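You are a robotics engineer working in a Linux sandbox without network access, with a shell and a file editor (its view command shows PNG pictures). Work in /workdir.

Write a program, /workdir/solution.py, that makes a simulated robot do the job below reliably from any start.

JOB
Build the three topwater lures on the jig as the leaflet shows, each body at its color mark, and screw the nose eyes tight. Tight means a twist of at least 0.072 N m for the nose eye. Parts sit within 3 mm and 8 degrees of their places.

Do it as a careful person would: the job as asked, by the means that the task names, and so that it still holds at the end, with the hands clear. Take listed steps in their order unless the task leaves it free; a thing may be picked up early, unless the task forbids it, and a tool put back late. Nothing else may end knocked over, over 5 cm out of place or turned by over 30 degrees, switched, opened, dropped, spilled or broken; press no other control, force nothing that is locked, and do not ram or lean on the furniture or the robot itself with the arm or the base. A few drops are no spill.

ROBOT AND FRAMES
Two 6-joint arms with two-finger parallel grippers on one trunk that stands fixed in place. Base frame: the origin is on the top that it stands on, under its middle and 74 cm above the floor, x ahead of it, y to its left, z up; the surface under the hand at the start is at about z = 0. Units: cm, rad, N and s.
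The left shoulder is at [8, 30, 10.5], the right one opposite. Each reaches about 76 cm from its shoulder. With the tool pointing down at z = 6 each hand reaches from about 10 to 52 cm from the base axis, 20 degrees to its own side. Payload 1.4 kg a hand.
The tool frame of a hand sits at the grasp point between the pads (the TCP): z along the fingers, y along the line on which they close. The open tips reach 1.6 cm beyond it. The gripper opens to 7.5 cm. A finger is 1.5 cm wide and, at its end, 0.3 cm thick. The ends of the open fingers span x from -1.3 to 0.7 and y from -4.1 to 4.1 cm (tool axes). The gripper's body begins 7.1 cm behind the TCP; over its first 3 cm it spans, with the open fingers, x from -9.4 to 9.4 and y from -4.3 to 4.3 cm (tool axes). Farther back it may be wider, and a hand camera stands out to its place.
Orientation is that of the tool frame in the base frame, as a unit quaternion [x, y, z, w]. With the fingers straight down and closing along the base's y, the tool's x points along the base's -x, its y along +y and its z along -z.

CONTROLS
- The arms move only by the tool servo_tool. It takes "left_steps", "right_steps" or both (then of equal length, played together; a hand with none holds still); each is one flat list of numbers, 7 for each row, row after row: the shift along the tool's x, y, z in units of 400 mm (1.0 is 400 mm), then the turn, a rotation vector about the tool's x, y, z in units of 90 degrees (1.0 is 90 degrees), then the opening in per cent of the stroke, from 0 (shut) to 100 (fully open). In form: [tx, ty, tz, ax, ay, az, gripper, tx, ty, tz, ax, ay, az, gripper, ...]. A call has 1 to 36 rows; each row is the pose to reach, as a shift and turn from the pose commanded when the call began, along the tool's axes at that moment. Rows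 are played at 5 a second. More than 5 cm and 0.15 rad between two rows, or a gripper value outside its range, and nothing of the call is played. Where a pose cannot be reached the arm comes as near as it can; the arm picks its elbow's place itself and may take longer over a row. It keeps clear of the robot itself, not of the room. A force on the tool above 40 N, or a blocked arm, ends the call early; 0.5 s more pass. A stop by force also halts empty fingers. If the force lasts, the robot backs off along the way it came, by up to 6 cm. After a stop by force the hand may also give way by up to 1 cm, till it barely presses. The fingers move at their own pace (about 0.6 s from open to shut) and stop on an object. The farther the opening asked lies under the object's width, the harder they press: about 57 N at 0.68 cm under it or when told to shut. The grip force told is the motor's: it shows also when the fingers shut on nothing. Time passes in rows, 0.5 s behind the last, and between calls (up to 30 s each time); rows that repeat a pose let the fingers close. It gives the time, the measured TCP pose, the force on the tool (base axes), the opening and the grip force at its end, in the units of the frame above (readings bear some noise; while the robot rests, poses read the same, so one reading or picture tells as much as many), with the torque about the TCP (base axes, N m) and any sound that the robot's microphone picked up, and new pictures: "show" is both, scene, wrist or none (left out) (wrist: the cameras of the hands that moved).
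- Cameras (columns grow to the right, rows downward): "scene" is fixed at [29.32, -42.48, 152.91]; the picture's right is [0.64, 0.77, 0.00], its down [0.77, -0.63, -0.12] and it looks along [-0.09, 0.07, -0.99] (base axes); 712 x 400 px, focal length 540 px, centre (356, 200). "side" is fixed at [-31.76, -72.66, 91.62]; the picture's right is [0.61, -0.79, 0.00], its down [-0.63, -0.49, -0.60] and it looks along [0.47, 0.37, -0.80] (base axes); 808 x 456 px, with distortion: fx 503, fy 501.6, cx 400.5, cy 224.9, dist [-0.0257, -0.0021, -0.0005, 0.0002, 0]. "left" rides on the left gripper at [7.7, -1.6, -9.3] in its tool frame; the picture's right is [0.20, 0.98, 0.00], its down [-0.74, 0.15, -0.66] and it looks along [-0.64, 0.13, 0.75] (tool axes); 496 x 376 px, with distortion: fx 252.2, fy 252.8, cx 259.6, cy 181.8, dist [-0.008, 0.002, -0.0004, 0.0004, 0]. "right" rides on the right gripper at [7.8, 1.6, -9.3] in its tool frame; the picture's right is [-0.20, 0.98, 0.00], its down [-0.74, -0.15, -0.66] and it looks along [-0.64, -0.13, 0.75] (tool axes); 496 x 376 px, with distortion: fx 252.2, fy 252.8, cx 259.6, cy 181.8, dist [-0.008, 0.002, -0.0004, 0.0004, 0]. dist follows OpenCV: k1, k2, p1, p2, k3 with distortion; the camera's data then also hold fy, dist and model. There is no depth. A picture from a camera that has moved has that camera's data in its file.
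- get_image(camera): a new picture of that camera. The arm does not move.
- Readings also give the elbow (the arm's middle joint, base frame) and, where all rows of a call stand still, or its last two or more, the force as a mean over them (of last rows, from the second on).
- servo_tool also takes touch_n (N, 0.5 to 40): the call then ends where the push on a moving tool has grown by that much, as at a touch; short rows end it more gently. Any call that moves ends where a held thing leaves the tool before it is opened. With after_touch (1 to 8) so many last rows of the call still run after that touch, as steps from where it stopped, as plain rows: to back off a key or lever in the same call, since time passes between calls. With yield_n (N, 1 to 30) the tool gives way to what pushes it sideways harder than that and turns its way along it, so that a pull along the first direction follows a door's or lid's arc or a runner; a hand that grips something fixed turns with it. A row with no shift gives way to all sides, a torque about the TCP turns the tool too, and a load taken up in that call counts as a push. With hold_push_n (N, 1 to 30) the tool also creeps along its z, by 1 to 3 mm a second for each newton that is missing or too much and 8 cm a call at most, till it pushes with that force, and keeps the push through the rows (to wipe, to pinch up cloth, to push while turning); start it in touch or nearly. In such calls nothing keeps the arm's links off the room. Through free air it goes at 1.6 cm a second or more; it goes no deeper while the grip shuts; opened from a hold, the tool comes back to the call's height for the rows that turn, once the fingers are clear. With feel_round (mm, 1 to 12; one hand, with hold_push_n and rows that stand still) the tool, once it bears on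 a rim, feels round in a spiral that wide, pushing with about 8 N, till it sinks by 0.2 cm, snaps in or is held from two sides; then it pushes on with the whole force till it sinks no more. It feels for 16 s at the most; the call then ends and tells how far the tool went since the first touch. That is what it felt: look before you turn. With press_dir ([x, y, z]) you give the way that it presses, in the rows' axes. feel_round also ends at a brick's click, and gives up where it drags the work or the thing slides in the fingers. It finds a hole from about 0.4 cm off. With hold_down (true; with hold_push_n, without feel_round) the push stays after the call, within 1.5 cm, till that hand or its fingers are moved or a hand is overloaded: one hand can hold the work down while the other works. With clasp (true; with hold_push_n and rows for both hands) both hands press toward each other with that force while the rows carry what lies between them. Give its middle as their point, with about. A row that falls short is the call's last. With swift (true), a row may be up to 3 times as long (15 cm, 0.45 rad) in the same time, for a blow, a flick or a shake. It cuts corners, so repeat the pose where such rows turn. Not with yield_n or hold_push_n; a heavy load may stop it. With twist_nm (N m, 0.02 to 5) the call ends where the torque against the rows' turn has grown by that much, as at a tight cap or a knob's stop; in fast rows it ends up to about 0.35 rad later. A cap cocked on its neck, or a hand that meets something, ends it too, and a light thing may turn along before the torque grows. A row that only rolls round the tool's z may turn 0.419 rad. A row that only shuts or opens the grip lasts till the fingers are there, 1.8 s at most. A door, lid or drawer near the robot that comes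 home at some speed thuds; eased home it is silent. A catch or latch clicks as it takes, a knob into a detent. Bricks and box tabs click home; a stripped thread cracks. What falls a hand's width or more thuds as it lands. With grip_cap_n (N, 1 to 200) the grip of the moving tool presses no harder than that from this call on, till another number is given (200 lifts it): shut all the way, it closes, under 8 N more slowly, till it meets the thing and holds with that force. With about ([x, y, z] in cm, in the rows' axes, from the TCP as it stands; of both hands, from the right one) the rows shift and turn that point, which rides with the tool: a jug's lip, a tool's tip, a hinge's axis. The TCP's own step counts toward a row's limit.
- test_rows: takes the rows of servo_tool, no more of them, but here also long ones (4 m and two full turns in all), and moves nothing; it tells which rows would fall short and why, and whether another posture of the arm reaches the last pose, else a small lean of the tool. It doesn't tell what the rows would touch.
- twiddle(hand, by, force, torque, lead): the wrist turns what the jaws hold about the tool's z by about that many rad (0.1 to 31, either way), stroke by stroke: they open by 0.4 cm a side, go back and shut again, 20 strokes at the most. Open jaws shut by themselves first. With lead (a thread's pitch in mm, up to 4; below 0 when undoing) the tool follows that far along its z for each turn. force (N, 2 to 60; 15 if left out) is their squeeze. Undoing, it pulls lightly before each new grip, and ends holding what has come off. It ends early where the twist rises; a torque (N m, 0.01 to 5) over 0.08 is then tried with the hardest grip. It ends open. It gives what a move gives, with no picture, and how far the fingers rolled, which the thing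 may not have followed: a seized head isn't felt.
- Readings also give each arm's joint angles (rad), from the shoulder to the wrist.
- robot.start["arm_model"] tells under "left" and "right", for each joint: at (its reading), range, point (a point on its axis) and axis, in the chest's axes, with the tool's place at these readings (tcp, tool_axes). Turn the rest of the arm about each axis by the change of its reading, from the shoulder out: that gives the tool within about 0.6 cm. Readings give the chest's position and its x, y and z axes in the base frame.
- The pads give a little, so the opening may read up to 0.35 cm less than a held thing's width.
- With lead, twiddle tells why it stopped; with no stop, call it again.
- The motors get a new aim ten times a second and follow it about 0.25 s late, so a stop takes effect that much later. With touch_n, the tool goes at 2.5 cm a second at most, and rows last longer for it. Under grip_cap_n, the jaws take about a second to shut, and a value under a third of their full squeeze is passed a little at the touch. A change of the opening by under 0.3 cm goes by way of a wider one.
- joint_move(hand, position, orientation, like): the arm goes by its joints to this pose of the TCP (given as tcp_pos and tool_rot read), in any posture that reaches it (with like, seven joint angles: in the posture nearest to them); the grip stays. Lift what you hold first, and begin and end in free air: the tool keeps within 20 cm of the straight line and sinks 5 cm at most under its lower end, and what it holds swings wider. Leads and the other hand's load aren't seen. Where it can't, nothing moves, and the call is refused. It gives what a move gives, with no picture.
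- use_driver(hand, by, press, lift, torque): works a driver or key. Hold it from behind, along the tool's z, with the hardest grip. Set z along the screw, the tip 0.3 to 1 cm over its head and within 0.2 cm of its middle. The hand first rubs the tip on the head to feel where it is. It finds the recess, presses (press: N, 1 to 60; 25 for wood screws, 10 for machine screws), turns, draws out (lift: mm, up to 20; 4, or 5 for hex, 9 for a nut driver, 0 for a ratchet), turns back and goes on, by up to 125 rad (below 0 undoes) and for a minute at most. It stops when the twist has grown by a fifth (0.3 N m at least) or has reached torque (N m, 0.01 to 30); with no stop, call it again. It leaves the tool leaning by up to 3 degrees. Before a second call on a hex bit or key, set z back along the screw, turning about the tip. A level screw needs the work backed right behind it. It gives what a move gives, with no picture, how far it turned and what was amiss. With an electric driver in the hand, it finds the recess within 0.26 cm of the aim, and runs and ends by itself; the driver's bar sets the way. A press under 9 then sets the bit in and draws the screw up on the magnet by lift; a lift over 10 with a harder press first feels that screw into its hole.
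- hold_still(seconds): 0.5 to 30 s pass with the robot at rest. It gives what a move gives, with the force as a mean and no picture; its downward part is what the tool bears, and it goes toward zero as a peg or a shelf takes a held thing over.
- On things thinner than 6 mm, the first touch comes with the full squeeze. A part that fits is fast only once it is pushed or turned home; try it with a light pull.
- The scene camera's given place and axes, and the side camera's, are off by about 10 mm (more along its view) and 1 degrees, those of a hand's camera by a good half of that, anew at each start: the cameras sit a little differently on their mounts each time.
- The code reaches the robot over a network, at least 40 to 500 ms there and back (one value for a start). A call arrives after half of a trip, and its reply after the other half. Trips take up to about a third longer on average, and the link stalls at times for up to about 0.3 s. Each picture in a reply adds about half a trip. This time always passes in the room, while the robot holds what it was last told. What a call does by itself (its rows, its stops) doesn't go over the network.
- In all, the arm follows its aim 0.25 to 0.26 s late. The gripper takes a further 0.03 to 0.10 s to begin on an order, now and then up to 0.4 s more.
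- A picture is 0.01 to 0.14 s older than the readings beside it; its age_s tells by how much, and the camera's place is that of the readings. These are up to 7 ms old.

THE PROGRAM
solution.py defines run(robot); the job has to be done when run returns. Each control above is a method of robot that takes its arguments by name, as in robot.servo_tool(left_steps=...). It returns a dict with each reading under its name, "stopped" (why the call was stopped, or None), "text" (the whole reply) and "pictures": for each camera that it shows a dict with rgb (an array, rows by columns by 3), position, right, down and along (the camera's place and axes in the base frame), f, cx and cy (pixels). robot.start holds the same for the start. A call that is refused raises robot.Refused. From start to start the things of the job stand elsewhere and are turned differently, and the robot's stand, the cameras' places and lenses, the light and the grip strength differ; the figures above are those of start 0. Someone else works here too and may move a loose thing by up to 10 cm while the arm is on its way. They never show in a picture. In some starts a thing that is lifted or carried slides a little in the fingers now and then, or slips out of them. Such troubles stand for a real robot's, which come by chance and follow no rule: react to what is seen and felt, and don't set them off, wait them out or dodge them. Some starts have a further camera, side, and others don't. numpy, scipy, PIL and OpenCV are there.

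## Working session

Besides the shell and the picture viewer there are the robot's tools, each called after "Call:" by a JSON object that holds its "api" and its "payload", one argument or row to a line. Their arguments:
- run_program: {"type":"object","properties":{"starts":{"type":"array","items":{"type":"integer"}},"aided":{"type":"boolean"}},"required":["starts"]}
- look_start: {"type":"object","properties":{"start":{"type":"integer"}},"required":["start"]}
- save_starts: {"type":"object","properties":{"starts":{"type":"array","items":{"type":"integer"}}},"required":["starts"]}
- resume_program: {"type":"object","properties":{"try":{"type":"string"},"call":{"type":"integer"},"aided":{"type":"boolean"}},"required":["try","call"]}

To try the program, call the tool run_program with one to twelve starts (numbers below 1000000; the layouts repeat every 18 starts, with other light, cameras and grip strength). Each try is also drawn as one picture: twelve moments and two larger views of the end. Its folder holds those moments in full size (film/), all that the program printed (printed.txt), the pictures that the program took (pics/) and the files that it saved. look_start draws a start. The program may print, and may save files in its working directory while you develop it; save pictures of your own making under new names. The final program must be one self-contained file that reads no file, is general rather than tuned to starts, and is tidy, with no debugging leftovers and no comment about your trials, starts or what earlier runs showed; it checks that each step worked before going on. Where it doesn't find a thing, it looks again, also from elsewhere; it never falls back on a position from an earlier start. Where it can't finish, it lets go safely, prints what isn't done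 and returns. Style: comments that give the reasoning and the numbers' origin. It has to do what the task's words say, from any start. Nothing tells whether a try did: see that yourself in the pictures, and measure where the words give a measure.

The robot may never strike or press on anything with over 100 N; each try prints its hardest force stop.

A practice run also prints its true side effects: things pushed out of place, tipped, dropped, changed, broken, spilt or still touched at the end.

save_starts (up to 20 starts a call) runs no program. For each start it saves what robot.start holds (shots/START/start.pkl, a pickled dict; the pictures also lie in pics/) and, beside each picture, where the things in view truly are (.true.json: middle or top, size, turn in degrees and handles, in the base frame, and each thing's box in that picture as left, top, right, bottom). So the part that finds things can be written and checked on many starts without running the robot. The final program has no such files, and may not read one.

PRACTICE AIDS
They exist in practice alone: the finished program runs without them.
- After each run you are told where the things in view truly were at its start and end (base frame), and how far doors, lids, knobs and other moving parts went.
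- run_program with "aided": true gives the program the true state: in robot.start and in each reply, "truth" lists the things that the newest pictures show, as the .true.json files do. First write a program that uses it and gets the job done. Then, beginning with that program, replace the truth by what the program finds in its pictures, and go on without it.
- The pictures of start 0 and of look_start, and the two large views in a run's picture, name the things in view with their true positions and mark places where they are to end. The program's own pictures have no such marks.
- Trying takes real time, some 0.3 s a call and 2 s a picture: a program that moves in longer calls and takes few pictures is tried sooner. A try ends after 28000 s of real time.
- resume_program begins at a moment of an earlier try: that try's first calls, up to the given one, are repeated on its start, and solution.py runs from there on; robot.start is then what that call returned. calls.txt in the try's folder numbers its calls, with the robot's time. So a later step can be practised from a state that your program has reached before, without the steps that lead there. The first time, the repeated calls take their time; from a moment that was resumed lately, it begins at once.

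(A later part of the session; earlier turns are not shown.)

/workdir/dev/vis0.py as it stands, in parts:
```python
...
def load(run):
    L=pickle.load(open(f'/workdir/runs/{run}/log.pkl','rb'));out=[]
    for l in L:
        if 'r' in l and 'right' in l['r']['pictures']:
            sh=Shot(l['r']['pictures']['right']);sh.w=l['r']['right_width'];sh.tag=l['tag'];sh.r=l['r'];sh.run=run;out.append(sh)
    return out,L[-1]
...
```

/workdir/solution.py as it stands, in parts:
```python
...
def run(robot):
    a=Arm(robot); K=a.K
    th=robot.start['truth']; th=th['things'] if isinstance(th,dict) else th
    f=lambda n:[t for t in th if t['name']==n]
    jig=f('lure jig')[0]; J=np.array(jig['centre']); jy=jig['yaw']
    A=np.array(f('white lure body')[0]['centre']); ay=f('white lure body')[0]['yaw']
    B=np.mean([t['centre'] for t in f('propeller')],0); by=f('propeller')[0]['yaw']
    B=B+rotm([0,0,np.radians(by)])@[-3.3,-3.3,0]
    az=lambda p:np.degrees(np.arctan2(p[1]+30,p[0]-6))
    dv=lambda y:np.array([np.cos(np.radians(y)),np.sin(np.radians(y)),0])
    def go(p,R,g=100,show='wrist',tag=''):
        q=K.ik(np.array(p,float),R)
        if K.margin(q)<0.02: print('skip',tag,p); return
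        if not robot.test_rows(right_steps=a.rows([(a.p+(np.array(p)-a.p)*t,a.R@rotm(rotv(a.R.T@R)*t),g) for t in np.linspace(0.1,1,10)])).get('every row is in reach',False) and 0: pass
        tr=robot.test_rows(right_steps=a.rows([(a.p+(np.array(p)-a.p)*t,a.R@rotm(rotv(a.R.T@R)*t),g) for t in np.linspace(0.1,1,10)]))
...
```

```bash
mkdir -p /workdir/src; cd /workdir/src
cat > 10_geom.py <<'E'
import cv2
import numpy as np
from numpy.linalg import inv, norm
from scipy.ndimage import gaussian_filter1d
from scipy.spatial import ConvexHull
from scipy.spatial.transform import Rotation

# ---------------------------------------------------------------- geometry (cm, rad; poses are 4x4)

UP = np.array([0.0, 0.0, 1.0])


def unit(v):
    v = np.asarray(v, float)
    return v / norm(v)


def rotm(v):
    """Rotation matrix of a rotation vector."""
    return cv2.Rodrigues(np.array(v, float))[0]


def rotv(R):
    """Rotation vector of a rotation matrix."""
    return Rotation.from_matrix(R[:3, :3]).as_rotvec()


def pose(R=np.eye(3), p=(0, 0, 0)):
    T = np.eye(4)
    T[:3, :3], T[:3, 3] = R, p
    return T


def shift(x=0.0, y=0.0, z=0.0):
    return pose(p=(x, y, z))


def spin(angle):
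    return pose(rotm([0, 0, angle]))


def motion(d):
    """Pose of a six-vector: shift, then rotation vector."""
    return pose(rotm(d[3:]), d[:3])


def six(T):
    return np.r_[T[:3, 3], rotv(T)]


def apply(T, points):
    return np.asarray(points, float) @ T[:3, :3].T + T[:3, 3]


def heading(T):
    return np.arctan2(T[1, 0], T[0, 0])


def wrap(angle, period=2 * np.pi):
    return (angle + period / 2) % period - period / 2


def between(A, B, t):
    return pose(A[:3, :3] @ rotm(t * rotv(A[:3, :3].T @ B[:3, :3])), (1 - t) * A[:3, 3] + t * B[:3, 3])


def pointing_down(p, yaw, pitch):
    """Tool at p with its camera behind it, facing along yaw, the fingers pitched forward."""
    return pose(rotm([0, 0, yaw]) @ rotm([0, -pitch, 0]) @ np.diag([-1.0, 1.0, -1.0]), p)


def slopes(f, n, step=1e-5):
    """Value and Jacobian of f at the zero vector of length n."""
    f0 = f(np.zeros(n))
    return f0, np.array([(f(e * step) - f0) / step for e in np.eye(n)]).T

E
cat > 20_models.py <<'E'

# ---------------------------------------------------------------- the things and the hand
# Sizes were measured in calibrated pictures. They describe shapes only: where the jig and the two
# boards stand is found anew in every run.

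# Direction in RGB in which a material differs from what usually lies beside it.
TINT = dict(wood=unit([1, 0.2, -1.2]), orange=unit([1, -0.8, -0.7]), green=unit([-1, 2, -1]),
            white=unit([-0.3, 0, 1]), light=unit([1, 1, 1]), black=unit([-1, -1, -1]), red=unit([1, -2, 0]),
            yellow=unit([0.5, 0.8, -2]), brass=unit([0.5, 0, -2]))


class Shape:
    """A convex turned shape: radii at heights above its foot."""

    def __init__(self, radii, heights):
        self.profile = np.c_[radii, heights].astype(float)
        self.height = self.profile[-1, 1]
        turn = np.arange(12) * np.pi / 6
        self.planes = planes([[r * np.cos(a), r * np.sin(a), z] for r, z in self.profile for a in turn])

    def radius(self, z):
        return np.interp(z, self.profile[:, 1], self.profile[:, 0])

    def outline(self, eye, n):
        """2n edge samples (point, direction, outward) of the silhouette as seen from eye."""
        pr = np.r_[[[0, self.profile[0, 1]]], self.profile, [[0, self.height]]]
        dr, dz = np.diff(pr, axis=0).T
        # Each conical band turns away from the eye at this angle from the direction to the eye.
        lean = dz * pr[:-1, 0] + dr * (eye[2] - pr[:-1, 1])
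        edge = np.arccos(np.clip(lean / np.maximum(dz * np.hypot(*eye[:2]), 1e-9), -1, 1))
        ring = np.repeat(np.arange(1, len(edge)), 2)
        angle = np.repeat(edge, 2)[1:-1]
        rz = pr[ring]
        length = np.hypot(norm(np.diff(rz, axis=0), axis=1) * (np.sin(angle[1:]) > 1e-6), np.diff(angle) * rz[1:, 0])
        run = np.r_[0, np.cumsum(length)]
        at = (np.arange(n) + 0.5) / n * run[-1]
        k = np.searchsorted(run, at) - 1
        halves = []
        for side in (1, -1):
            ends = []
            for f in ((at - run[k]) / length[k] + e for e in (0, 1e-4)):
                r, z = (rz[k] + f[:, None] * (rz[k + 1] - rz[k])).T
                a = np.arctan2(eye[1], eye[0]) + side * (angle[k] + f * (angle[k + 1] - angle[k]))
                ends.append(np.c_[r * np.cos(a), r * np.sin(a), z])
            along = ends[1] - ends[0]
            halves.append(np.stack([ends[0], along / norm(along, axis=1)[:, None],
                                    ends[0] - UP * pr[1:-1, 1].mean()], 1))
        return np.concatenate(halves)


def planes(points):
    return np.unique(ConvexHull(points).equations.round(6), axis=0)


LONG_BODY = Shape([0.50, 0.87, 1.13, 1.26, 1.34], np.linspace(0, 4.8, 5))
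SHORT_BODY = Shape([0.58, 0.81, 1.04, 1.21, 1.335], np.linspace(0, 3.8, 5))
HEAD = Shape([1.32, 1.21, 1.035, 0.79, 0.53], np.linspace(0, 3.0, 5))
BEAD = Shape([0.37, 0.58, 0.66, 0.58, 0.37], np.linspace(0, 1.1, 5))
HUB = Shape([0.55, 0.55], [0, 1.0])
BARREL = Shape([0.62, 0.62, 0.35], [0, 0.9, 1.3])
COLLAR = Shape([0.72, 0.72, 0.42], [0, 0.84, 1.42])
PEDESTAL = Shape([0.43, 0.43], [0, 0.8])
SHAFT_LENGTH = 12.0     # foot of the collar to the tip
TAIL = 1.4              # the tail eye reaches this far below the collar
ROD = 0.15              # radius of the shaft's rod
BLADE = 2.3             # reach of a propeller's blades
EYE_HEIGHT = 2.6

# Half length, half width and height of the jig and of the two boards.
BLOCKS = dict(jig=(12.5, 3.2, 2.2), tall=(10.0, 9.5, 1.9), small=(10.0, 9.5, 1.9))
SLOTS = dict(white=(-8.5, 0.6), orange=(0.0, 0.6), green=(8.5, 0.6))


class Part:
    """A part stands on a block (host) or is in the hand; place is the pose of its foot in that frame."""

    def __init__(self, kind, shape, tint, host, x, y, z):
        self.kind, self.shape, self.tint, self.host = kind, shape, tint, host
        self.place = shift(x, y, z)
        self.height = dict(shaft=SHAFT_LENGTH, eye=EYE_HEIGHT).get(kind, shape.height)


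def stock():
    """All parts as they are laid out on the boards."""
    row = (-6.5, 0.0, 6.5)
    parts = [Part("shaft", COLLAR, "brass", "tall", x, 6.5, 1.9) for x in row]
    parts += [Part("body", shape, tint, "tall", x, 0, 1.9)
              for x, shape, tint in zip(row, (LONG_BODY, LONG_BODY, SHORT_BODY), ("green", "white", "orange"))]
    parts += [Part("head", HEAD, tint, "tall", x, -6.5, 1.9) for x, tint in zip(row, ("black", "yellow", "red"))]
    parts += [Part("propeller", HUB, None, "small", x, y, 2.7) for x in (0.2, 7.0) for y in (0.5, 6.8)]
    parts += [Part("bead", BEAD, "red", "small", x, -6.5, 2.7) for x in row]
    parts += [Part("eye", BARREL, "brass", "small", -6.8, y, 2.7) for y in (-1.8, 2.5, 6.8)]
    return parts


PEDESTALS = [part.place for part in stock() if part.host == "small"]

# The hand camera's nominal pose in the tool frame, from the data of its pictures.
CAMERA = pose(Rotation.from_matrix(np.array([[-0.2026, 0.9793, -0.001], [-0.739, -0.153, -0.656],
                                             [-0.6427, -0.1324, 0.7546]]).T).as_matrix(), [7.75, 1.6, -9.34])


def segment(a, b, n, outward, span=(0.08, 0.92)):
    """n edge samples (point, direction, outward) of a straight edge."""
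    a, b = np.array(a, float), np.array(b, float)
    t = np.linspace(*span, n)[:, None]
    return np.stack([a + t * (b - a), np.tile(b - a, (n, 1)), np.tile(outward, (n, 1))], 1)


def finger_edges(width, camera_y):
    """Outline of both fingers in the tool frame; corners are given from the pad's plane outward."""
    tip, tip_out, tip_far = [0.53, 0, 1.522], [0.576, 0.269, 1.586], [-0.683, -0.037, 1.421]
    knee, root_out = [0.585, 0.754, -1.186], [0.59, 2.468, -5.299]
    root_far, root_near = [-5.304, 0.236, -3.756], [0.749, 0.251, -5.902]
    both = []
    for side in (-1, 1):
        e = [segment(tip_out, knee, 10, [0, 1, 0], (0.12, 0.88)), segment(knee, root_out, 16, [0, 1, 0], (0.08, 0.8)),
             segment(tip, tip_out, 3, [0, 0, 1], (0.35, 0.65))]
        if side < 0 or width / 2 > camera_y + 0.3:      # the camera looks onto this finger's pad
            e += [segment(tip, tip_far, 3, [0, -1, 0], (0.3, 0.7)),
                  segment(tip_far, root_far, 22, [0, -1, 0], (0.05, 0.85))]
        elif width / 2 < camera_y - 0.3:
            e.append(segment(tip, root_near, 20, [0, -1, 0], (0.05, 0.8)))
        e = np.concatenate(e)
        e[:, 0, 1] += width / 2
        e[:, :, 1] *= side
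        both.append(e)
    return np.concatenate(both)


_KNEE = [[0.6, 0.76, -1.2], [0.6, 0.05, -1.2], [-3, 0.1, -1.2], [-3, 0.76, -1.2]]
FINGER = [planes([[0.6, 0, 1.6], [0.6, 0.28, 1.6], [-0.7, 0, 1.5], [-0.7, 0.28, 1.5]] + _KNEE),
          planes(_KNEE + [[0.6, 2.5, -5.3], [0.75, 0.2, -5.9], [-5.4, 0.2, -3.8], [-5.4, 2.5, -5.3],
                          [0.75, 3.2, -7.1], [0.75, 0.2, -7.1], [-7, 0.2, -7.1], [-7, 3.2, -7.1]])]
RAIL = planes([[x, y, z] for x in (-8, 0.7) for y in (-7, 7) for z in (-12, -6.6)])
BODY = planes([[x, y, z] for x in (-9.4, 9.4) for y in (-4.3, 4.3) for z in (-16, -7.1)])


def finger_hulls(width):
    hulls = []
    for side in (-1, 1):
        for hull in FINGER:
            hull = hull.copy()
            hull[:, 3] -= hull[:, 1] * width / 2
            hull[:, 1] *= side
            hulls.append(hull)
    return hulls


def hidden(eye, points, hull, margin):
    """Which points lie behind or in a convex hull, grown by margin, as seen from eye."""
    start = hull[:, :3] @ eye + hull[:, 3] - margin
    rate = (points - eye) @ hull[:, :3].T
    t = -start / np.where(np.abs(rate) < 1e-9, 1e-9, rate)
    return np.where(rate < 0, t, 0).max(1) < np.where(rate >= 0, t, 1).min(1).clip(None, 1)


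def rectangle(x, y, hx, hy, z, nx, ny, span):
    return np.concatenate([segment([x - hx, y + s * hy, z], [x + hx, y + s * hy, z], nx, [0, s, 0], span)
                           for s in (-1, 1)] +
                          [segment([x + s * hx, y - hy, z], [x + s * hx, y + hy, z], ny, [s, 0, 0], span)
                           for s in (-1, 1)])


def turned(edges, T):
    return np.stack([apply(T, edges[:, 0]), edges[:, 1] @ T[:3, :3].T, edges[:, 2] @ T[:3, :3].T], 1)


def block_edges(name, eye, parts):
    """Edge samples and their tints of a block with its parts, less what the parts hide, in its frame."""
    half = BLOCKS[name]
    groups = []
    for axis in (0, 1):
        for side in (-1, 1):
            out, along = np.eye(3)[axis] * side, np.eye(3)[1 - axis] * half[1 - axis]
            near = eye @ out > half[axis]
            # The jig's foot is lost in its own shadow, so only its far rims count.
            if not (near and name == "jig"):
                middle = out * half[axis] + UP * (0 if near else half[2])
                groups.append((segment(middle - along, middle + along, 24, out, (0.03, 0.97)),
                               "black" if name == "jig" else "wood", None))
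    solids = [(p.shape, p.place, p.tint) for p in parts if p.host == name]
    if name == "jig":
        for colour, (x, y) in SLOTS.items():
            mark = rectangle(x, -2.0, 1.8, 0.8, half[2], 10, 6, (0.15, 0.85))
            groups.append((mark, "light" if colour == "white" else colour, None))
            groups.append((rectangle(x, y, 0.75, 0.2, half[2], 4, 0, (0.25, 0.75)), "black", None))
    if name == "small":
        solids += [(PEDESTAL, T @ shift(z=-0.8), "black") for T in PEDESTALS]
    for i, (shape, T, tint) in enumerate(solids):
        if tint:
            groups.append((turned(shape.outline(apply(inv(T), eye), 18 if shape.height > 2 else 8), T), tint, i))
    edges = np.concatenate([g[0] for g in groups])
    tints = np.concatenate([np.tile(TINT[g[1]], (len(g[0]), 1)) for g in groups])
    owner = np.concatenate([[g[2]] * len(g[0]) for g in groups])
    seen = np.ones(len(edges), bool)
    for i, (shape, T, _) in enumerate(solids):
        back = inv(T)
        seen &= ~hidden(apply(back, eye), apply(back, edges[:, 0]), shape.planes, 0.05) | (owner == i)
    return edges[seen], tints[seen]

E
cat > 30_vision.py <<'E'

# ---------------------------------------------------------------- pictures

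class Picture:
    """One picture with its lens; points are in the camera's frame."""

    def __init__(self, data):
        self.rgb = data["rgb"].astype(np.float32)
        self.focal = np.array([data["f"], data.get("fy", data["f"])])
        self.centre = np.array([data["cx"], data["cy"]])
        self.dist = np.array(data.get("dist", np.zeros(5)))
        axes = np.array([data["right"], data["down"], data["along"]]).T
        self.told = pose(Rotation.from_matrix(axes).as_matrix(), data["position"])

    def project(self, points):
        z = np.maximum(points[..., 2], 0.5)
        x, y, k = points[..., 0] / z, points[..., 1] / z, self.dist
        r = np.minimum(x * x + y * y, 4)
        g = 1 + k[0] * r + k[1] * r * r
        return self.centre + self.focal * np.stack([x * g + 2 * k[2] * x * y + k[3] * (r + 2 * x * x),
                                                    y * g + 2 * k[3] * x * y + k[2] * (r + 2 * y * y)], -1)

    def inside(self, uv, margin=3):
        return ((uv > margin) & (uv < np.array(self.rgb.shape[1::-1]) - 1 - margin)).all(-1)

    def sample(self, uv, image=None):
        uv = uv.astype(np.float32)
        return cv2.remap(self.rgb if image is None else image, uv[..., 0], uv[..., 1], cv2.INTER_LINEAR,
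                         borderMode=cv2.BORDER_REPLICATE)

    def normals(self, edges):
        """Pixels and outward pixel normals of edge samples."""
        uv = self.project(edges[:, 0])
        along = self.project(edges[:, 0] + 1e-3 * edges[:, 1]) - uv
        n = along[:, ::-1] * [-1, 1] / (norm(along, axis=1)[:, None] + 1e-12)
        return uv, n * np.sign(((self.project(edges[:, 0] + 1e-3 * edges[:, 2]) - uv) * n).sum(1))[:, None]

    def scan(self, uv, n, tints, reach):
        """Offset along n, within reach pixels, at which the tint drops most, and the size of that drop."""
        t = np.arange(-reach - 3, reach + 3.01, 0.5)
        line = uv[:, None] + t[None, :, None] * n[:, None]
        profile = sum(self.sample(line + o * (n[:, ::-1] * [1, -1])[:, None]) for o in (-1, 0, 1)) / 3
        drop = np.einsum("ntc,nc->nt", -2 * gaussian_filter1d(profile, 1.4, axis=1, order=1)[:, 5:-5], tints)
        t = t[5:-5]
        peak = (drop[:, 1:-1] > drop[:, :-2]) & (drop[:, 1:-1] >= drop[:, 2:])
        i = np.argmax(np.where(peak, drop[:, 1:-1] * np.exp(-0.5 * (t[1:-1] / reach) ** 2), -1), 1) + 1
        k = np.arange(len(uv))
        a, b, c = drop[k, i - 1], drop[k, i], drop[k, i + 1]
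        return t[i] + 0.25 * (a - c) / np.minimum(a - 2 * b + c, -1e-6), np.where(peak[k, i - 1], b, 0)

    def support(self, uv, n, tints, blur):
        """How well the picture bears out the edges, for each of many trial placings uv[trial, sample]."""
        soft = cv2.GaussianBlur(self.rgb, (0, 0), blur)
        gx, gy = (self.sample(uv, cv2.Sobel(soft, -1, *d) / 8) for d in ((1, 0), (0, 1)))
        drop = -((gx * tints).sum(-1) * n[..., 0] + (gy * tints).sum(-1) * n[..., 1])
        return (np.clip(drop, 0, 12 / blur) * self.inside(uv)).sum(-1)


EDGE_NOISE = 0.5    # px; single edges fit to about 0.15 px, but the errors of neighbours are alike


def fit_edges(picture, model, placing, prior, reaches, start=None):
    """Fits a model's edges to the picture.

    placing(d) is the pose of the model in the camera's frame for unknowns d, whose prior mean is zero
    and covariance prior. model(T) gives the edges and tints in view at pose T. Returns d, the picture's
    information about d, and the numbers of edges that fit and that should be in view.
    """
    d = np.zeros(len(prior)) if start is None else start.copy()
    firm = inv(prior)
    for reach in reaches:
        T = placing(d)
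        edges, tints = model(T)
        if len(edges) < 4:
            return d, firm * 0, 0, len(edges)
        uv, n = picture.normals(turned(edges, T))
        offset, strength = picture.scan(uv, n, tints, reach)
        found = strength > 4        # grey levels a pixel: about twice the grain
        points, n, goal = edges[found, 0], n[found], (uv + offset[:, None] * n)[found]
        for _ in range(3):
            miss, J = slopes(lambda e: ((picture.project(apply(placing(d + e), points)) - goal) * n).sum(1), len(d))
            weight = 1 / (1 + (miss / (0.2 * reach)) ** 2) / EDGE_NOISE ** 2
            information = J.T @ (J * weight[:, None])
            d = d - np.linalg.solve(information + firm, J.T @ (weight * miss) + firm @ d)
    return d, information, int((np.abs(miss) < 0.8).sum()), len(edges)

E
cat > 40_arm.py <<'E'

# ---------------------------------------------------------------- the arm

class Chain:
    """Kinematics of the right arm as its motors read it."""

    def __init__(self, start):
        model, chest = start["arm_model"]["right"], np.array(start["chest position"])
        moving = [0, 1, 3, 4, 5, 6]     # the third entry is a joint without travel
        self.rest = np.array(model["at"])[moving]
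        self.limits = np.array(model["range"])[moving]
        self.points = np.array(model["point"])[moving] + chest
        self.axes = np.array([unit(a) for a in np.array(model["axis"])[moving]])
        self.tool = pose(Rotation.from_matrix(np.array(model["tool_axes"]).T).as_matrix(), model["tcp"] + chest)

    def forward(self, q):
        """Tool pose and Jacobian."""
        R, t = np.eye(3), np.zeros(3)
        points, axes = np.empty((6, 3)), np.empty((6, 3))
        for i in range(6):
            points[i], axes[i] = R @ self.points[i] + t, R @ self.axes[i]
            R = R @ rotm(self.axes[i] * (q[i] - self.rest[i]))
            t = points[i] - R @ self.points[i]
        T = pose(R, t) @ self.tool
        return T, np.vstack([np.cross(axes, T[:3, 3] - points).T, axes.T])

    def polar(self, p):
        """Distance and bearing of a point from the first joint."""
        x, y = p[:2] - self.points[0, :2]
        return np.hypot(x, y), np.arctan2(y, x)

    def inverse(self, T, q=None):
        """Joint angles for a pose, or None."""
        if q is None:
            q = np.r_[self.polar(T[:3, 3])[1], 0.3, 1.5, 1.2, np.pi / 2, 0]
            q[5] = self.axes[5, 2] * wrap(heading(T) + np.pi - q[0])
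        scale = np.r_[1, 1, 1, 20, 20, 20]      # 1 rad counts as 20 cm
        for _ in range(40):
            now, J = self.forward(q)
            miss = np.r_[T[:3, 3] - now[:3, 3], rotv(T @ inv(now))] * scale
            if np.abs(miss).max() < 1e-3:
                return q
            J = J * scale[:, None]
            step = np.linalg.solve(J.T @ J + 0.01 * np.eye(6), J.T @ miss)
            q = q + step * min(1, 0.4 / np.abs(step).max())
        return None

    def room(self, q):
        """How far the joints are from their limits."""
        return -1.0 if q is None else np.minimum(q - self.limits[:, 0], self.limits[:, 1] - q).min()


class Survey:
    """Kalman filter over what the motors do not tell and over the places of the three blocks.

    The true tool pose is modelled as: stand * chain(angles + offsets + sag) * tool * rest, where rest
    takes up what the other terms miss near the present posture.
    """
    OFFSET, SAG, TOOL, STAND, REST = slice(0, 6), slice(6, 12), slice(12, 18), slice(18, 21), slice(21, 27)
    BLOCK = dict(jig=slice(27, 30), tall=slice(30, 33), small=slice(33, 36))
    REST_SPREAD = np.r_[[0.06] * 3, [0.004] * 3]

    def __init__(self, chain):
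        self.chain = chain
        self.x = np.zeros(36)
        self.x[self.STAND] = -0.45, 0, -0.02    # the stand bows under the arm's weight
        self.cov = np.diag(np.r_[1e-4, 0.025, 0.025, 0.025, 0.025, 0.06, [0.02] * 6, [0.2] * 3, [0.015] * 3,
                                 0.4, 0.012, 0.012, self.REST_SPREAD, [1] * 9] ** 2)
        self.last = np.eye(4)

    def tool(self, q, x=None):
        x = self.x if x is None else x
        lever = self.chain.forward(q)[1][2] / 40    # of a weight at the tool, in units of 40 cm
        bent = self.chain.forward(q + x[self.OFFSET] + x[self.SAG] * lever)[0]
        return motion(np.r_[0, 0, x[self.STAND], 0]) @ bent @ motion(x[self.TOOL]) @ motion(x[self.REST])

    def angles(self, T, q=None):
        """Motor angles at which the tool truly is at T, or None."""
        q = self.chain.inverse(T, q)
        for _ in range(3):
            if q is not None:
                q = self.chain.inverse(self.chain.forward(q)[0] @ inv(self.tool(q)) @ T, q)
        return q

    def block(self, name, x=None):
        bx, by, yaw = (self.x if x is None else x)[self.BLOCK[name]]
        return shift(bx, by) @ spin(yaw)

    def reset(self, name, place, spread):
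        k = self.BLOCK[name]
        self.x[k] = place
        self.cov[k, :] = self.cov[:, k] = 0
        self.cov[k, k] = np.diag(np.square(spread))

    def moved_to(self, q):
        """What was learnt about the last posture fades over some 15 cm or 0.75 rad."""
        here = self.chain.forward(q)[0]
        way = six(inv(self.last) @ here)
        keep = np.exp(-(0.3 + norm(way[:3]) + 20 * norm(way[3:])) / 15)
        self.last, k = here, self.REST
        self.x[k] *= keep
        self.cov[k, :] *= keep
        self.cov[:, k] *= keep
        self.cov[k, k] += np.diag(self.REST_SPREAD ** 2 * (1 - keep ** 2))

    def expect(self, name, q):
        """Pose of a block in the tool frame, with the Jacobian of a small motion ahead of that pose."""
        def seen(e):
            return inv(self.tool(q, self.x + e)) @ self.block(name, self.x + e)
        T = seen(0)
        return T, slopes(lambda e: six(seen(e) @ inv(T)), len(self.x))[1]

    def learn(self, J, d, information):
        """Takes in a fit that moved the expected pose by d under the prior J cov J'."""
        prior = J @ self.cov @ J.T
        gain = self.cov @ J.T @ inv(prior)
        self.x += gain @ d
        self.cov -= gain @ (prior - inv(inv(prior) + information)) @ gain.T
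        self.cov = (self.cov + self.cov.T) / 2


class Stuck(Exception):
    """A step did not work out."""


class Arm:
    """The right arm, moved in motor angles, with its camera."""
    # Friction: a joint rests up to this far from its aim (rad, from the readings of slow moves).
    PLAY = np.array([0.006, 0.018, 0.02, 0.014, 0.013, 0.012])

    def __init__(self, robot):
        self.robot = robot
        self.chain = Chain(robot.start)
        self.survey = Survey(self.chain)
        self.mount = CAMERA
        self.q = self.chain.rest
        self.note(robot.start)
        self.aim, self.opening = self.q, 7.5

    def note(self, reply):
        self.reply = reply
        self.picture = None
        read = pose(Rotation.from_quat(reply["right_tool_rot"]).as_matrix(), reply["right_tcp_pos"])
        if "right" in reply.get("pictures", {}):
            self.picture = Picture(reply["pictures"]["right"])
            read = self.picture.told @ inv(CAMERA)      # the same reading with one more digit
        self.q = self.chain.inverse(read, self.q)
        self.width = reply["right_width"]

    @property
    def pose(self):
        return self.survey.tool(self.q)

    def rows(self, aims, openings):
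        back = inv(self.chain.forward(self.aim)[0])
        scale = np.r_[[40] * 3, [np.pi / 2] * 3]
        return [float(v) for q, opening in zip(aims, openings)
                for v in np.r_[six(back @ self.chain.forward(q)[0]) / scale, np.clip(opening / 0.075, 0, 100)]]

    def play(self, aims, opening=None, look=False, **options):
        """Plays a list of aims, five a second."""
        self.opening = self.opening if opening is None else opening
        for k in range(0, len(aims), 36):
            batch = aims[k:k + 36]
            show = "wrist" if look and k + 36 >= len(aims) else "none"
            reply = self.robot.servo_tool(right_steps=self.rows(batch, [self.opening] * len(batch)), show=show, **options)
            self.note(reply)
            self.aim = batch[-1]
            if reply["stopped"]:
                self.aim = self.q
                raise Stuck(reply["stopped"])

    def line(self, q, T, step=3.0):
        """Motor angles along a straight line of the tool from posture q to the true pose T."""
        end = self.survey.angles(T, q)
        if self.chain.room(end) < 0:
            raise Stuck("a pose is out of reach")
        A, B = self.chain.forward(q)[0], self.chain.forward(end)[0]
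        way = six(inv(A) @ B)
        n = int(np.ceil(max(norm(way[:3]) / step, norm(way[3:]) / min(0.12, step / 20), 0.5)))
        path = [q]
        for i in range(1, n + 1):
            path.append(self.chain.inverse(between(A, B, i / n), path[-1]))
            if self.chain.room(path[-1]) < 0:
                raise Stuck("a way is out of reach")
        return path[1:]

    def go(self, *poses, step=3.0, settle=False, **options):
        path = [self.aim]
        for T in poses:
            path += self.line(path[-1], T, step)
        end = path[-1]
        if settle:      # a dying wobble leaves each joint in the middle of its play
            path += [end + f * self.PLAY for f in (1, -1, 0.7, -0.7, 0.4, -0.4)]
        self.play(path[1:] + [end], **options)

    def grip(self, opening, **options):
        self.play([self.aim] * 2, opening, **options)

E
cat > 50_sight.py <<'E'

# ---------------------------------------------------------------- seeing with the hand camera

class Sight:
    """Finds the blocks and the held part in the hand camera's pictures."""

    def __init__(self, arm, parts):
        self.arm, self.parts, self.survey = arm, parts, arm.survey

    def calibrate(self):
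        """Finds how the camera truly sits on the hand from the outline of the fingers."""
        arm, picture = self.arm, self.arm.picture
        edges = finger_edges(arm.width, CAMERA[1, 3])
        tints = np.tile(TINT["black"], (len(edges), 1))
        seen = turned(edges, inv(CAMERA))
        r = np.arange(-1.5, 1.51, 0.1)
        trials = np.stack(np.meshgrid(r, r, r[::2]), -1).reshape(-1, 3)
        score = picture.support(picture.project(seen[None, :, 0] - trials[:, None]), picture.normals(seen)[1], tints, 2)
        d, _, good, _ = fit_edges(picture, lambda T: (edges, tints), lambda d: inv(CAMERA @ motion(d)),
                                  np.diag(np.r_[[0.5] * 3, [0.008] * 3] ** 2), (6, 4, 3, 2, 2),
                                  np.r_[trials[score.argmax()], 0, 0, 0])
        arm.mount = CAMERA @ motion(d)
        return good / len(edges)

    def in_view(self, points, skip=None):
        """Which points of the tool frame the camera sees past the fingers and the held part."""
        arm = self.arm
        eye, local = arm.mount[:3, 3], apply(inv(arm.mount), points)
        seen = (local[:, 2] > 2) & arm.picture.inside(arm.picture.project(local))
        for hull in finger_hulls(arm.width) + [RAIL]:
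            seen &= ~hidden(eye, points, hull, 0.1)
        for part in self.parts:
            if part.host == "hand" and part is not skip:
                back = inv(part.place)
                seen &= ~hidden(apply(back, eye), apply(back, points), part.shape.planes, 0.15)
        return seen

    def block(self, name):
        """Fits a block in the newest picture and updates the survey. Tells whether it was found."""
        arm, picture = self.arm, self.arm.picture
        self.survey.moved_to(arm.q)
        expected, J = self.survey.expect(name, arm.q)
        prior = J @ self.survey.cov @ J.T
        to_camera = inv(arm.mount)

        def placing(d):
            return to_camera @ motion(d) @ expected

        def model(T):
            edges, tints = block_edges(name, inv(T)[:3, 3], self.parts)
            seen = self.in_view(apply(arm.mount @ T, edges[:, 0]))
            return edges[seen], tints[seen]

        edges, tints = model(placing(np.zeros(6)))
        if len(edges) < 20:
            return False
        # The three directions of the prior that move the picture most are searched on a grid.
        root = np.linalg.cholesky(prior)
        flow = slopes(lambda e: picture.project(apply(placing(root @ e), edges[:, 0])).ravel(), 6)[1]
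        _, pixels, ways = np.linalg.svd(flow / np.sqrt(len(edges)), full_matrices=False)
        start = np.zeros(6)
        if pixels[0] > 2.5:
            grid = [np.linspace(-3, 3, 2 * int(min(14, 3 * p / 3.5)) + 1) * (p > 1.2) for p in pixels[:3]]
            trials = np.stack(np.meshgrid(*grid), -1).reshape(-1, 3) @ ways[:3] @ root.T
            points = apply(expected, edges[:, 0])
            moved = np.einsum("kij,nj->kni", Rotation.from_rotvec(trials[:, 3:]).as_matrix(), points) + trials[:, None, :3]
            n = picture.normals(turned(edges, placing(start)))[1]
            start = trials[picture.support(picture.project(apply(to_camera, moved)), n, tints, 2.5).argmax()]
        reaches = (12, 9, 6, 4, 3, 2) if pixels[0] > 2.5 else (7, 4, 3, 2)
        d, information, good, count = fit_edges(picture, model, placing, prior, reaches, start)
        surprise = d @ inv(prior) @ d
        LOG(f"block {name} {good}/{count} px {pixels[0]:.1f} surprise {surprise:.1f} d {d.round(3)}")  # DEV
        DRAW(picture, placing(d), model, name)  # DEV
        if good < max(20, 0.45 * count) or surprise > 60:
            return False
        self.survey.learn(J, d, information)
        return True

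E
cat > 90_dev.py <<'E'

import pickle, time
np.set_printoptions(precision=3, suppress=True, linewidth=170)
DEV = dict(n=0, log=[], robot=None)
def LOG(*a):
    with open('log.txt', 'a') as f: print(f"[{DEV['n']}]", *a, file=f)
def DRAW(picture, T, model, tag):
    DEV['log'].append(('draw', DEV['n'], tag, picture.project(apply(T, model(T)[0][:, 0]))))
class Spy:
    def __init__(s, r):
        s.r = r; s.start = dict(r.start); s.Refused = r.Refused; DEV['robot'] = s; s.truth = r.start.get('truth')
        if 'arm_model' not in s.start: s.start['arm_model'] = pickle.load(open('/workdir/shots/0/start.pkl', 'rb'))['arm_model']
        DEV['log'].append(('start', 0, s.start))
    def __getattr__(s, k):
        def f(**kw):
            out = getattr(s.r, k)(**kw)
            if k != 'test_rows':
                DEV['n'] += 1; DEV['log'].append((k, DEV['n'], kw, out))
                if out.get('pictures') and 'truth' in out: s.truth = out['truth']
                extra = [l for l in out['text'].split('\n') if not l.startswith(('left_', 'right_', 'chest', 'time', 'right joints allow', 'left joints allow'))]
                if extra or out.get('stopped'): LOG(k, out.get('stopped'), extra)
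            return out
        return f
def SAVE(): pickle.dump(DEV['log'], open('log.pkl', 'wb'))
def TRUTH(name): return [t for t in DEV['robot'].truth if t['name'] == name]
def seed_from_truth(survey):
    j = TRUTH('lure jig')[0]; a = TRUTH('white lure body')[0]; p = TRUTH('propeller')
    by = np.radians(p[0]['yaw']); B = np.mean([t['centre'] for t in p], 0) + rotm([0, 0, by]) @ [-3.6, -3.65, 0]
    for n, c, y in (('jig', j['centre'], j['yaw']), ('tall', a['centre'], a['yaw']), ('small', B, p[0]['yaw'])):
        survey.reset(n, [c[0], c[1], np.radians(y)], [1, 1, 0.04])
E
cat > ../dev/exp1.py <<'E'

def run(robot):
    robot = Spy(robot)
    try: main(robot)
    finally: SAVE()
def main(robot):
    arm = Arm(robot); parts = stock(); sight = Sight(arm, parts); sv = arm.survey
    LOG('cal', sight.calibrate(), six(inv(CAMERA) @ arm.mount))
    seed_from_truth(sv)
    D = np.radians; J = sv.block('jig')[:3, 3]; az = arm.chain.polar(J)[1]
    arm.go(pointing_down(J + [3, 0, 17], az, D(10)), look=True); sight.block('jig')
    rng = np.random.default_rng(0); rec = []
    arm.go(pointing_down(J + [0, 0, 16], az, D(10)), settle=True)
    for i in range(90):
        size = [0.05, 0.1, 0.3, 1.0][i % 4] if i % 15 else 0
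        T = arm.pose; goal = shift(*(rng.normal(size=3) * size)) @ T
        if size == 0: goal = pointing_down(J + [0, 0, 15], az + rng.normal() * .3, D(10))
        q = sv.angles(goal, arm.q); q0 = arm.q; a0 = arm.aim
        aim = q + arm.PLAY * np.sign(q - arm.q) * rng.uniform(.6, 1.1)
        if size == 0: arm.go(goal, settle=True)
        else: arm.play([(aim + arm.aim) / 2, aim] + [aim] * (i // 45 * 2))
        rec.append((size, q0, a0, q, arm.aim, arm.q, np.array(arm.reply['right_joint angles'])))
    pickle.dump(rec, open('rec.pkl', 'wb'))
E
cat > ../dev/build.sh <<'E'
#!/bin/bash
# dev/build.sh exp  -> solution.py = src + dev tail
cd /workdir; cat src/[1-8]*.py src/90_dev.py dev/$1.py > solution.py; python3 -c "import ast;ast.parse(open('solution.py').read())"
E
chmod +x ../dev/build.sh; ../dev/build.sh exp1
```

```text
(no output)
```

Call:
{"api": "run_program", "payload": {
  "starts": [0,3],
  "aided": true
}}

```text
start 0: the program ran to its end; ended at 128 s after 92 calls; force stops 0; side effects: none; picture: runs/008_start0/film.png
truly, at the start (base frame, cm): lure jig middle [21.0, -35.0, 1.1], turned -90.0 degrees; lure shaft middle [29.9, -2.9, 7.2], turned -109.0 degrees; propeller middle [19.5, -66.6, 3.2], turned -95.0 degrees; red bead middle [13.1, -59.4, 3.3], turned -95.0 degrees; white lure body middle [21.6, -6.9, 4.3], turned -109.0 degrees; red lure head middle [13.4, -11.0, 3.4], turned -109.0 degrees; lure shaft middle [27.8, -9.1, 7.2], turned -109.0 degrees; propeller middle [18.9, -73.4, 3.2], turned -95.0 degrees; red bead middle [12.5, -65.8, 3.3], turned -95.0 degrees; orange lure body middle [19.5, -13.1, 3.8], turned -109.0 degrees; propeller middle [25.8, -67.2, 3.2], turned -95.0 degrees; black lure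 head middle [17.6, 1.3, 3.4], turned -109.0 degrees; lure shaft middle [25.6, -15.2, 7.2], turned -109.0 degrees; propeller middle [25.2, -74.0, 3.2], turned -95.0 degrees; red bead middle [12.0, -72.3, 3.3], turned -95.0 degrees; green lure body middle [23.7, -0.8, 4.3], turned -109.0 degrees
truly, at the end (base frame, cm): lure jig middle [21.0, -35.0, 1.1], turned -90.0 degrees; lure shaft middle [29.9, -2.9, 7.2], turned -109.0 degrees; propeller middle [19.5, -66.6, 3.2], turned -95.0 degrees; red bead middle [13.1, -59.4, 3.3], turned -95.0 degrees; white lure body middle [21.6, -6.9, 4.3], turned -109.0 degrees; red lure head middle [13.4, -11.0, 3.4], turned -109.0 degrees; lure shaft middle [27.8, -9.1, 7.2], turned -109.0 degrees; propeller middle [18.9, -73.4, 3.2], turned -95.0 degrees; red bead middle [12.5, -65.8, 3.3], turned -95.0 degrees; orange lure body middle [19.5, -13.1, 3.8], turned -109.0 degrees; propeller middle [25.8, -67.2, 3.2], turned -95.0 degrees; black lure head middle [17.6, 1.3, 3.4], turned -109.0 degrees; lure shaft middle [25.6, -15.2, 7.2], turned -109.0 degrees; propeller middle [25.2, -74.0, 3.2], turned -95.0 degrees; red bead middle [12.0, -72.3, 3.3], turned -95.0 degrees; green lure body middle [23.7, -0.8, 4.3], turned -109.0 degrees

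start 3: the program ran to its end; ended at 143 s after 92 calls; force stops 0; side effects: none; picture: runs/008_start3/film.png
truly, at the start (base frame, cm): lure jig middle [21.0, -35.0, 1.1], turned -90.0 degrees; lure shaft middle [26.8, -1.6, 7.2], turned -78.0 degrees; propeller middle [29.1, -64.8, 3.2], turned -99.0 degrees; red bead middle [23.2, -57.1, 3.3], turned -99.0 degrees; white lure body middle [21.8, -9.3, 4.3], turned -78.0 degrees; red lure head middle [16.8, -17.0, 3.4], turned -78.0 degrees; lure shaft middle [28.2, -7.9, 7.2], turned -78.0 degrees; propeller middle [28.1, -71.5, 3.2], turned -99.0 degrees; red bead middle [22.2, -63.5, 3.3], turned -99.0 degrees; orange lure body middle [23.1, -15.6, 3.8], turned -78.0 degrees; propeller middle [35.4, -65.7, 3.2], turned -99.0 degrees; black lure head middle [14.1, -4.2, 3.4], turned -78.0 degrees; lure shaft middle [29.5, -14.3, 7.2], turned -78.0 degrees; propeller middle [34.3, -72.4, 3.2], turned -99.0 degrees; red bead middle [21.3, -69.9, 3.3], turned -99.0 degrees; green lure body middle [20.5, -2.9, 4.3], turned -78.0 degrees
truly, at the end (base frame, cm): lure jig middle [21.0, -35.0, 1.1], turned -90.0 degrees; lure shaft middle [26.8, -1.6, 7.2], turned -78.0 degrees; propeller middle [29.1, -64.8, 3.2], turned -99.0 degrees; red bead middle [23.2, -57.1, 3.3], turned -99.0 degrees; white lure body middle [21.8, -9.3, 4.3], turned -78.0 degrees; red lure head middle [16.8, -17.0, 3.4], turned -78.0 degrees; lure shaft middle [28.2, -7.9, 7.2], turned -78.0 degrees; propeller middle [28.1, -71.5, 3.2], turned -99.0 degrees; red bead middle [22.2, -63.5, 3.3], turned -99.0 degrees; orange lure body middle [23.1, -15.6, 3.8], turned -78.0 degrees; propeller middle [35.4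, -65.7, 3.2], turned -99.0 degrees; black lure head middle [14.1, -4.2, 3.4], turned -78.0 degrees; lure shaft middle [29.5, -14.3, 7.2], turned -78.0 degrees; propeller middle [34.3, -72.4, 3.2], turned -99.0 degrees; red bead middle [21.3, -69.9, 3.3], turned -99.0 degrees; green lure body middle [20.5, -2.9, 4.3], turned -78.0 degrees
```

```bash
cd /workdir; cat runs/008_start*/log.txt; python3 -c "
import pickle,numpy as np
np.set_printoptions(precision=1,suppress=True,linewidth=170)
for s in (0,3):
    R=pickle.load(open(f'runs/008_start{s}/rec.pkl','rb'))
    sz,q0,a0,q,aim,q1,ja=[np.array([r[i] for r in R]) for i in range(7)]
    for j in range(6):
        mv=(q1-q0)[:,j];lag=(aim-q1)[:,j];m=(sz>0)&(np.abs(mv)>.003)
        up=m&(mv>0);dn=m&(mv<0);st=(sz>0)&~m
        print(s,j,'up',up.sum(),np.array([lag[up].mean(),lag[up].std()])*1e3,'dn',dn.sum(),np.array([lag[dn].mean(),lag[dn].std()])*1e3,'stuck',st.sum(),np.array([lag[st].min(),lag[st].max()])*1e3, 'late', np.array([np.abs(lag[m&(np.arange(90)<45)]).mean(),np.abs(lag[m&(np.arange(90)>=45)]).mean()])*1e3)
    print((aim-q1)[sz==0]*1e3)
    for j in (1,2,3):
      o=np.argsort(np.abs((q1-q0)[:,j]));print(np.c_[(q1-q0)[o,j],(aim-q1)[o,j]][::4].T*1e3)
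"
```

```text
[0] cal 0.9074074074074074 [-0.161  0.494  0.249 -0.004  0.004  0.004]
[1] block jig 58/70 px 26.3 surprise 6.4 d [-0.395 -0.299 -0.413 -0.018  0.036  0.108]
[0] cal 0.9074074074074074 [ 0.282  0.135  1.429 -0.009  0.005  0.002]
[1] block jig 70/92 px 28.0 surprise 5.1 d [-0.377 -0.455 -0.715 -0.055 -0.026  0.041]
0 0 up 37 [5.3 3.6] dn 37 [-2.1  4.5] stuck 10 [-7.   6.1] late [4.5 4.7]
0 1 up 45 [5.6 3.4] dn 38 [-10.6   3.2] stuck 1 [-10.5 -10.5] late [7.6 8.2]
0 2 up 45 [9.4 2.8] dn 36 [-10.5   3. ] stuck 3 [-13.8 -13.1] late [10.2  9.6]
0 3 up 42 [8.2 3. ] dn 36 [-9.4  2.1] stuck 6 [-13.5   9.1] late [9.  8.5]
0 4 up 21 [9.1 2.2] dn 31 [-5.8  4.9] stuck 32 [-13.5  14.9] late [7.4 8.1]
0 5 up 37 [8.5 3.8] dn 40 [-5.7  4.8] stuck 7 [-11.2  17.6] late [7.3 7.4]
[[-3.8 -1.8  1.9 -3.7 -2.4 -5.6]
 [ 7.5 -5.1  4.  -0.4  4.7  7.5]
 [ 5.3 -3.2  0.2  2.7  5.3  6.3]
 [ 7.1 -1.1 -1.4 -2.1 -2.2 -1.1]
 [-0.7 -2.8 -2.3 -1.3  2.6 -0.6]
 [ 5.1 -1.7  3.2 -1.4  3.2  5.3]]
[[ -1.1  -3.9  -4.7   6.6  -8.1   9.1  10.   10.6  11.9  12.8  14.2  14.6 -15.5  17.   17.7 -19.3 -21.7 -25.7 -30.6  32.  -41.7  51.7  89.3]
 [-10.5 -11.9  -6.4  11.5 -13.    4.3   8.7   9.4   5.9   7.9   3.8  -0.6 -14.3   8.1   6.5 -10.3 -12.3  -3.2 -15.3   2.8  -4.    3.6   5.3]]
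[[ -0.9   4.1  -7.1   7.7  -8.4  -9.4 -10.5 -11.1 -12.6  13.5  14.8  15.7 -16.8  17.1 -18.4 -22.7 -24.8  31.2  34.7 -46.2 -52.3  60.8 -88.9]
 [-13.7   8.4 -10.9   9.1 -14.3 -14.  -12.5 -11.4  -5.7   8.7   5.8   7.1 -11.4   6.   -6.5 -11.4 -12.4   3.3  13.4  -4.3   0.2  10.9  -7. ]]
[[ -1.4  -2.7  -3.7  -4.3  -4.7  -5.3   5.7   6.6  -7.4   8.5  -8.9  10.2  10.7 -11.3 -12.8  13.8  16.3  17.5 -21.9 -29.4 -36.9  47.5 -79.9]
 [ -7.4  -6.3  -9.2  -7.6  -7.7 -10.5  12.1   8.5  -7.5   9.1  -9.    8.9   7.5 -12.8  -6.4   4.5   9.4  -2.1  -9.1 -10.6  -7.2   2.7  -1.3]]
3 0 up 41 [1.7 3.5] dn 33 [-4.7  2.8] stuck 10 [-7.1  4.6] late [3.6 4. ]
3 1 up 44 [7.5 2.5] dn 38 [-7.2  3.1] stuck 2 [-10.4  -8.1] late [7.3 7.5]
3 2 up 45 [6.3 2.3] dn 37 [-12.6   2. ] stuck 2 [-15.4 -13.2] late [10.3  7.9]
3 3 up 38 [9.3 2. ] dn 40 [-7.3  2.1] stuck 6 [ 8.5 14.7] late [8.9 7.6]
3 4 up 27 [8.4 2.6] dn 32 [-7.5  2.2] stuck 25 [-14.6  13.8] late [8.1 7.6]
3 5 up 40 [4.8 3.5] dn 36 [-7.3  2.9] stuck 8 [-14.8  11.6] late [5.7 6.4]
[[-1.9  3.3 -0.6 -1.5 -1.2 -0.3]
 [ 2.   1.8 -3.1  2.2  5.8 -1.4]
 [ 0.3  1.6 -1.2  1.9  4.5  2.1]
 [-2.9  2.6 -1.3  0.1  0.6 -2.5]
 [-0.8 -0.9 -1.8  0.2  2.1 -2.5]
 [ 1.4 -2.3 -1.7  2.8  4.3  3.1]]
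[[ -1.2  -3.9   6.5  -7.1   8.9   9.    9.8 -11.2 -11.9 -12.5 -13.1  13.8  14.6 -15.5  15.9 -19.1  22.7 -25.7  28.9  34.7  42.7 -74.1  92.9]
 [-10.4 -14.2   9.6   1.6  10.8  10.5   3.5  -9.1  -3.9  -8.7  -3.   10.3   9.3  -4.9   2.1  -8.5   6.1  -7.    7.7   6.5   2.6  -4.    4.6]]
[[  1.    4.6  -6.   -6.9   7.9 -10.2  11.  -11.7  12.8  13.6  15.4  16.4  17.9  18.5  20.7  21.5 -24.1  30.6 -39.   46.4  60.9 -68.2 -82.2]
 [-15.4   7.9 -18.2 -15.1   8.4 -12.9   5.4 -16.1   8.6   8.7   4.6   7.3   5.8   7.4   7.5   4.8 -11.1   2.4 -11.6  -3.1   6.4 -10.  -12.6]]
[[  0.5   2.9   3.3   4.    4.9   6.    6.3   7.1   7.8  -7.9  -8.9  -9.2   9.9  10.3 -11.7 -13.1 -15.7 -20.9 -25.8 -33.8 -36.1 -55.8 -77.8]
 [ 11.7  14.7   8.3   7.8   1.9   9.4   8.2   0.1  10.4  -4.9  -8.9  -8.3   9.1   8.5  -6.5  -4.   -4.9  -9.7  -5.7  -7.   -5.9   0.2  -5.4]]
```

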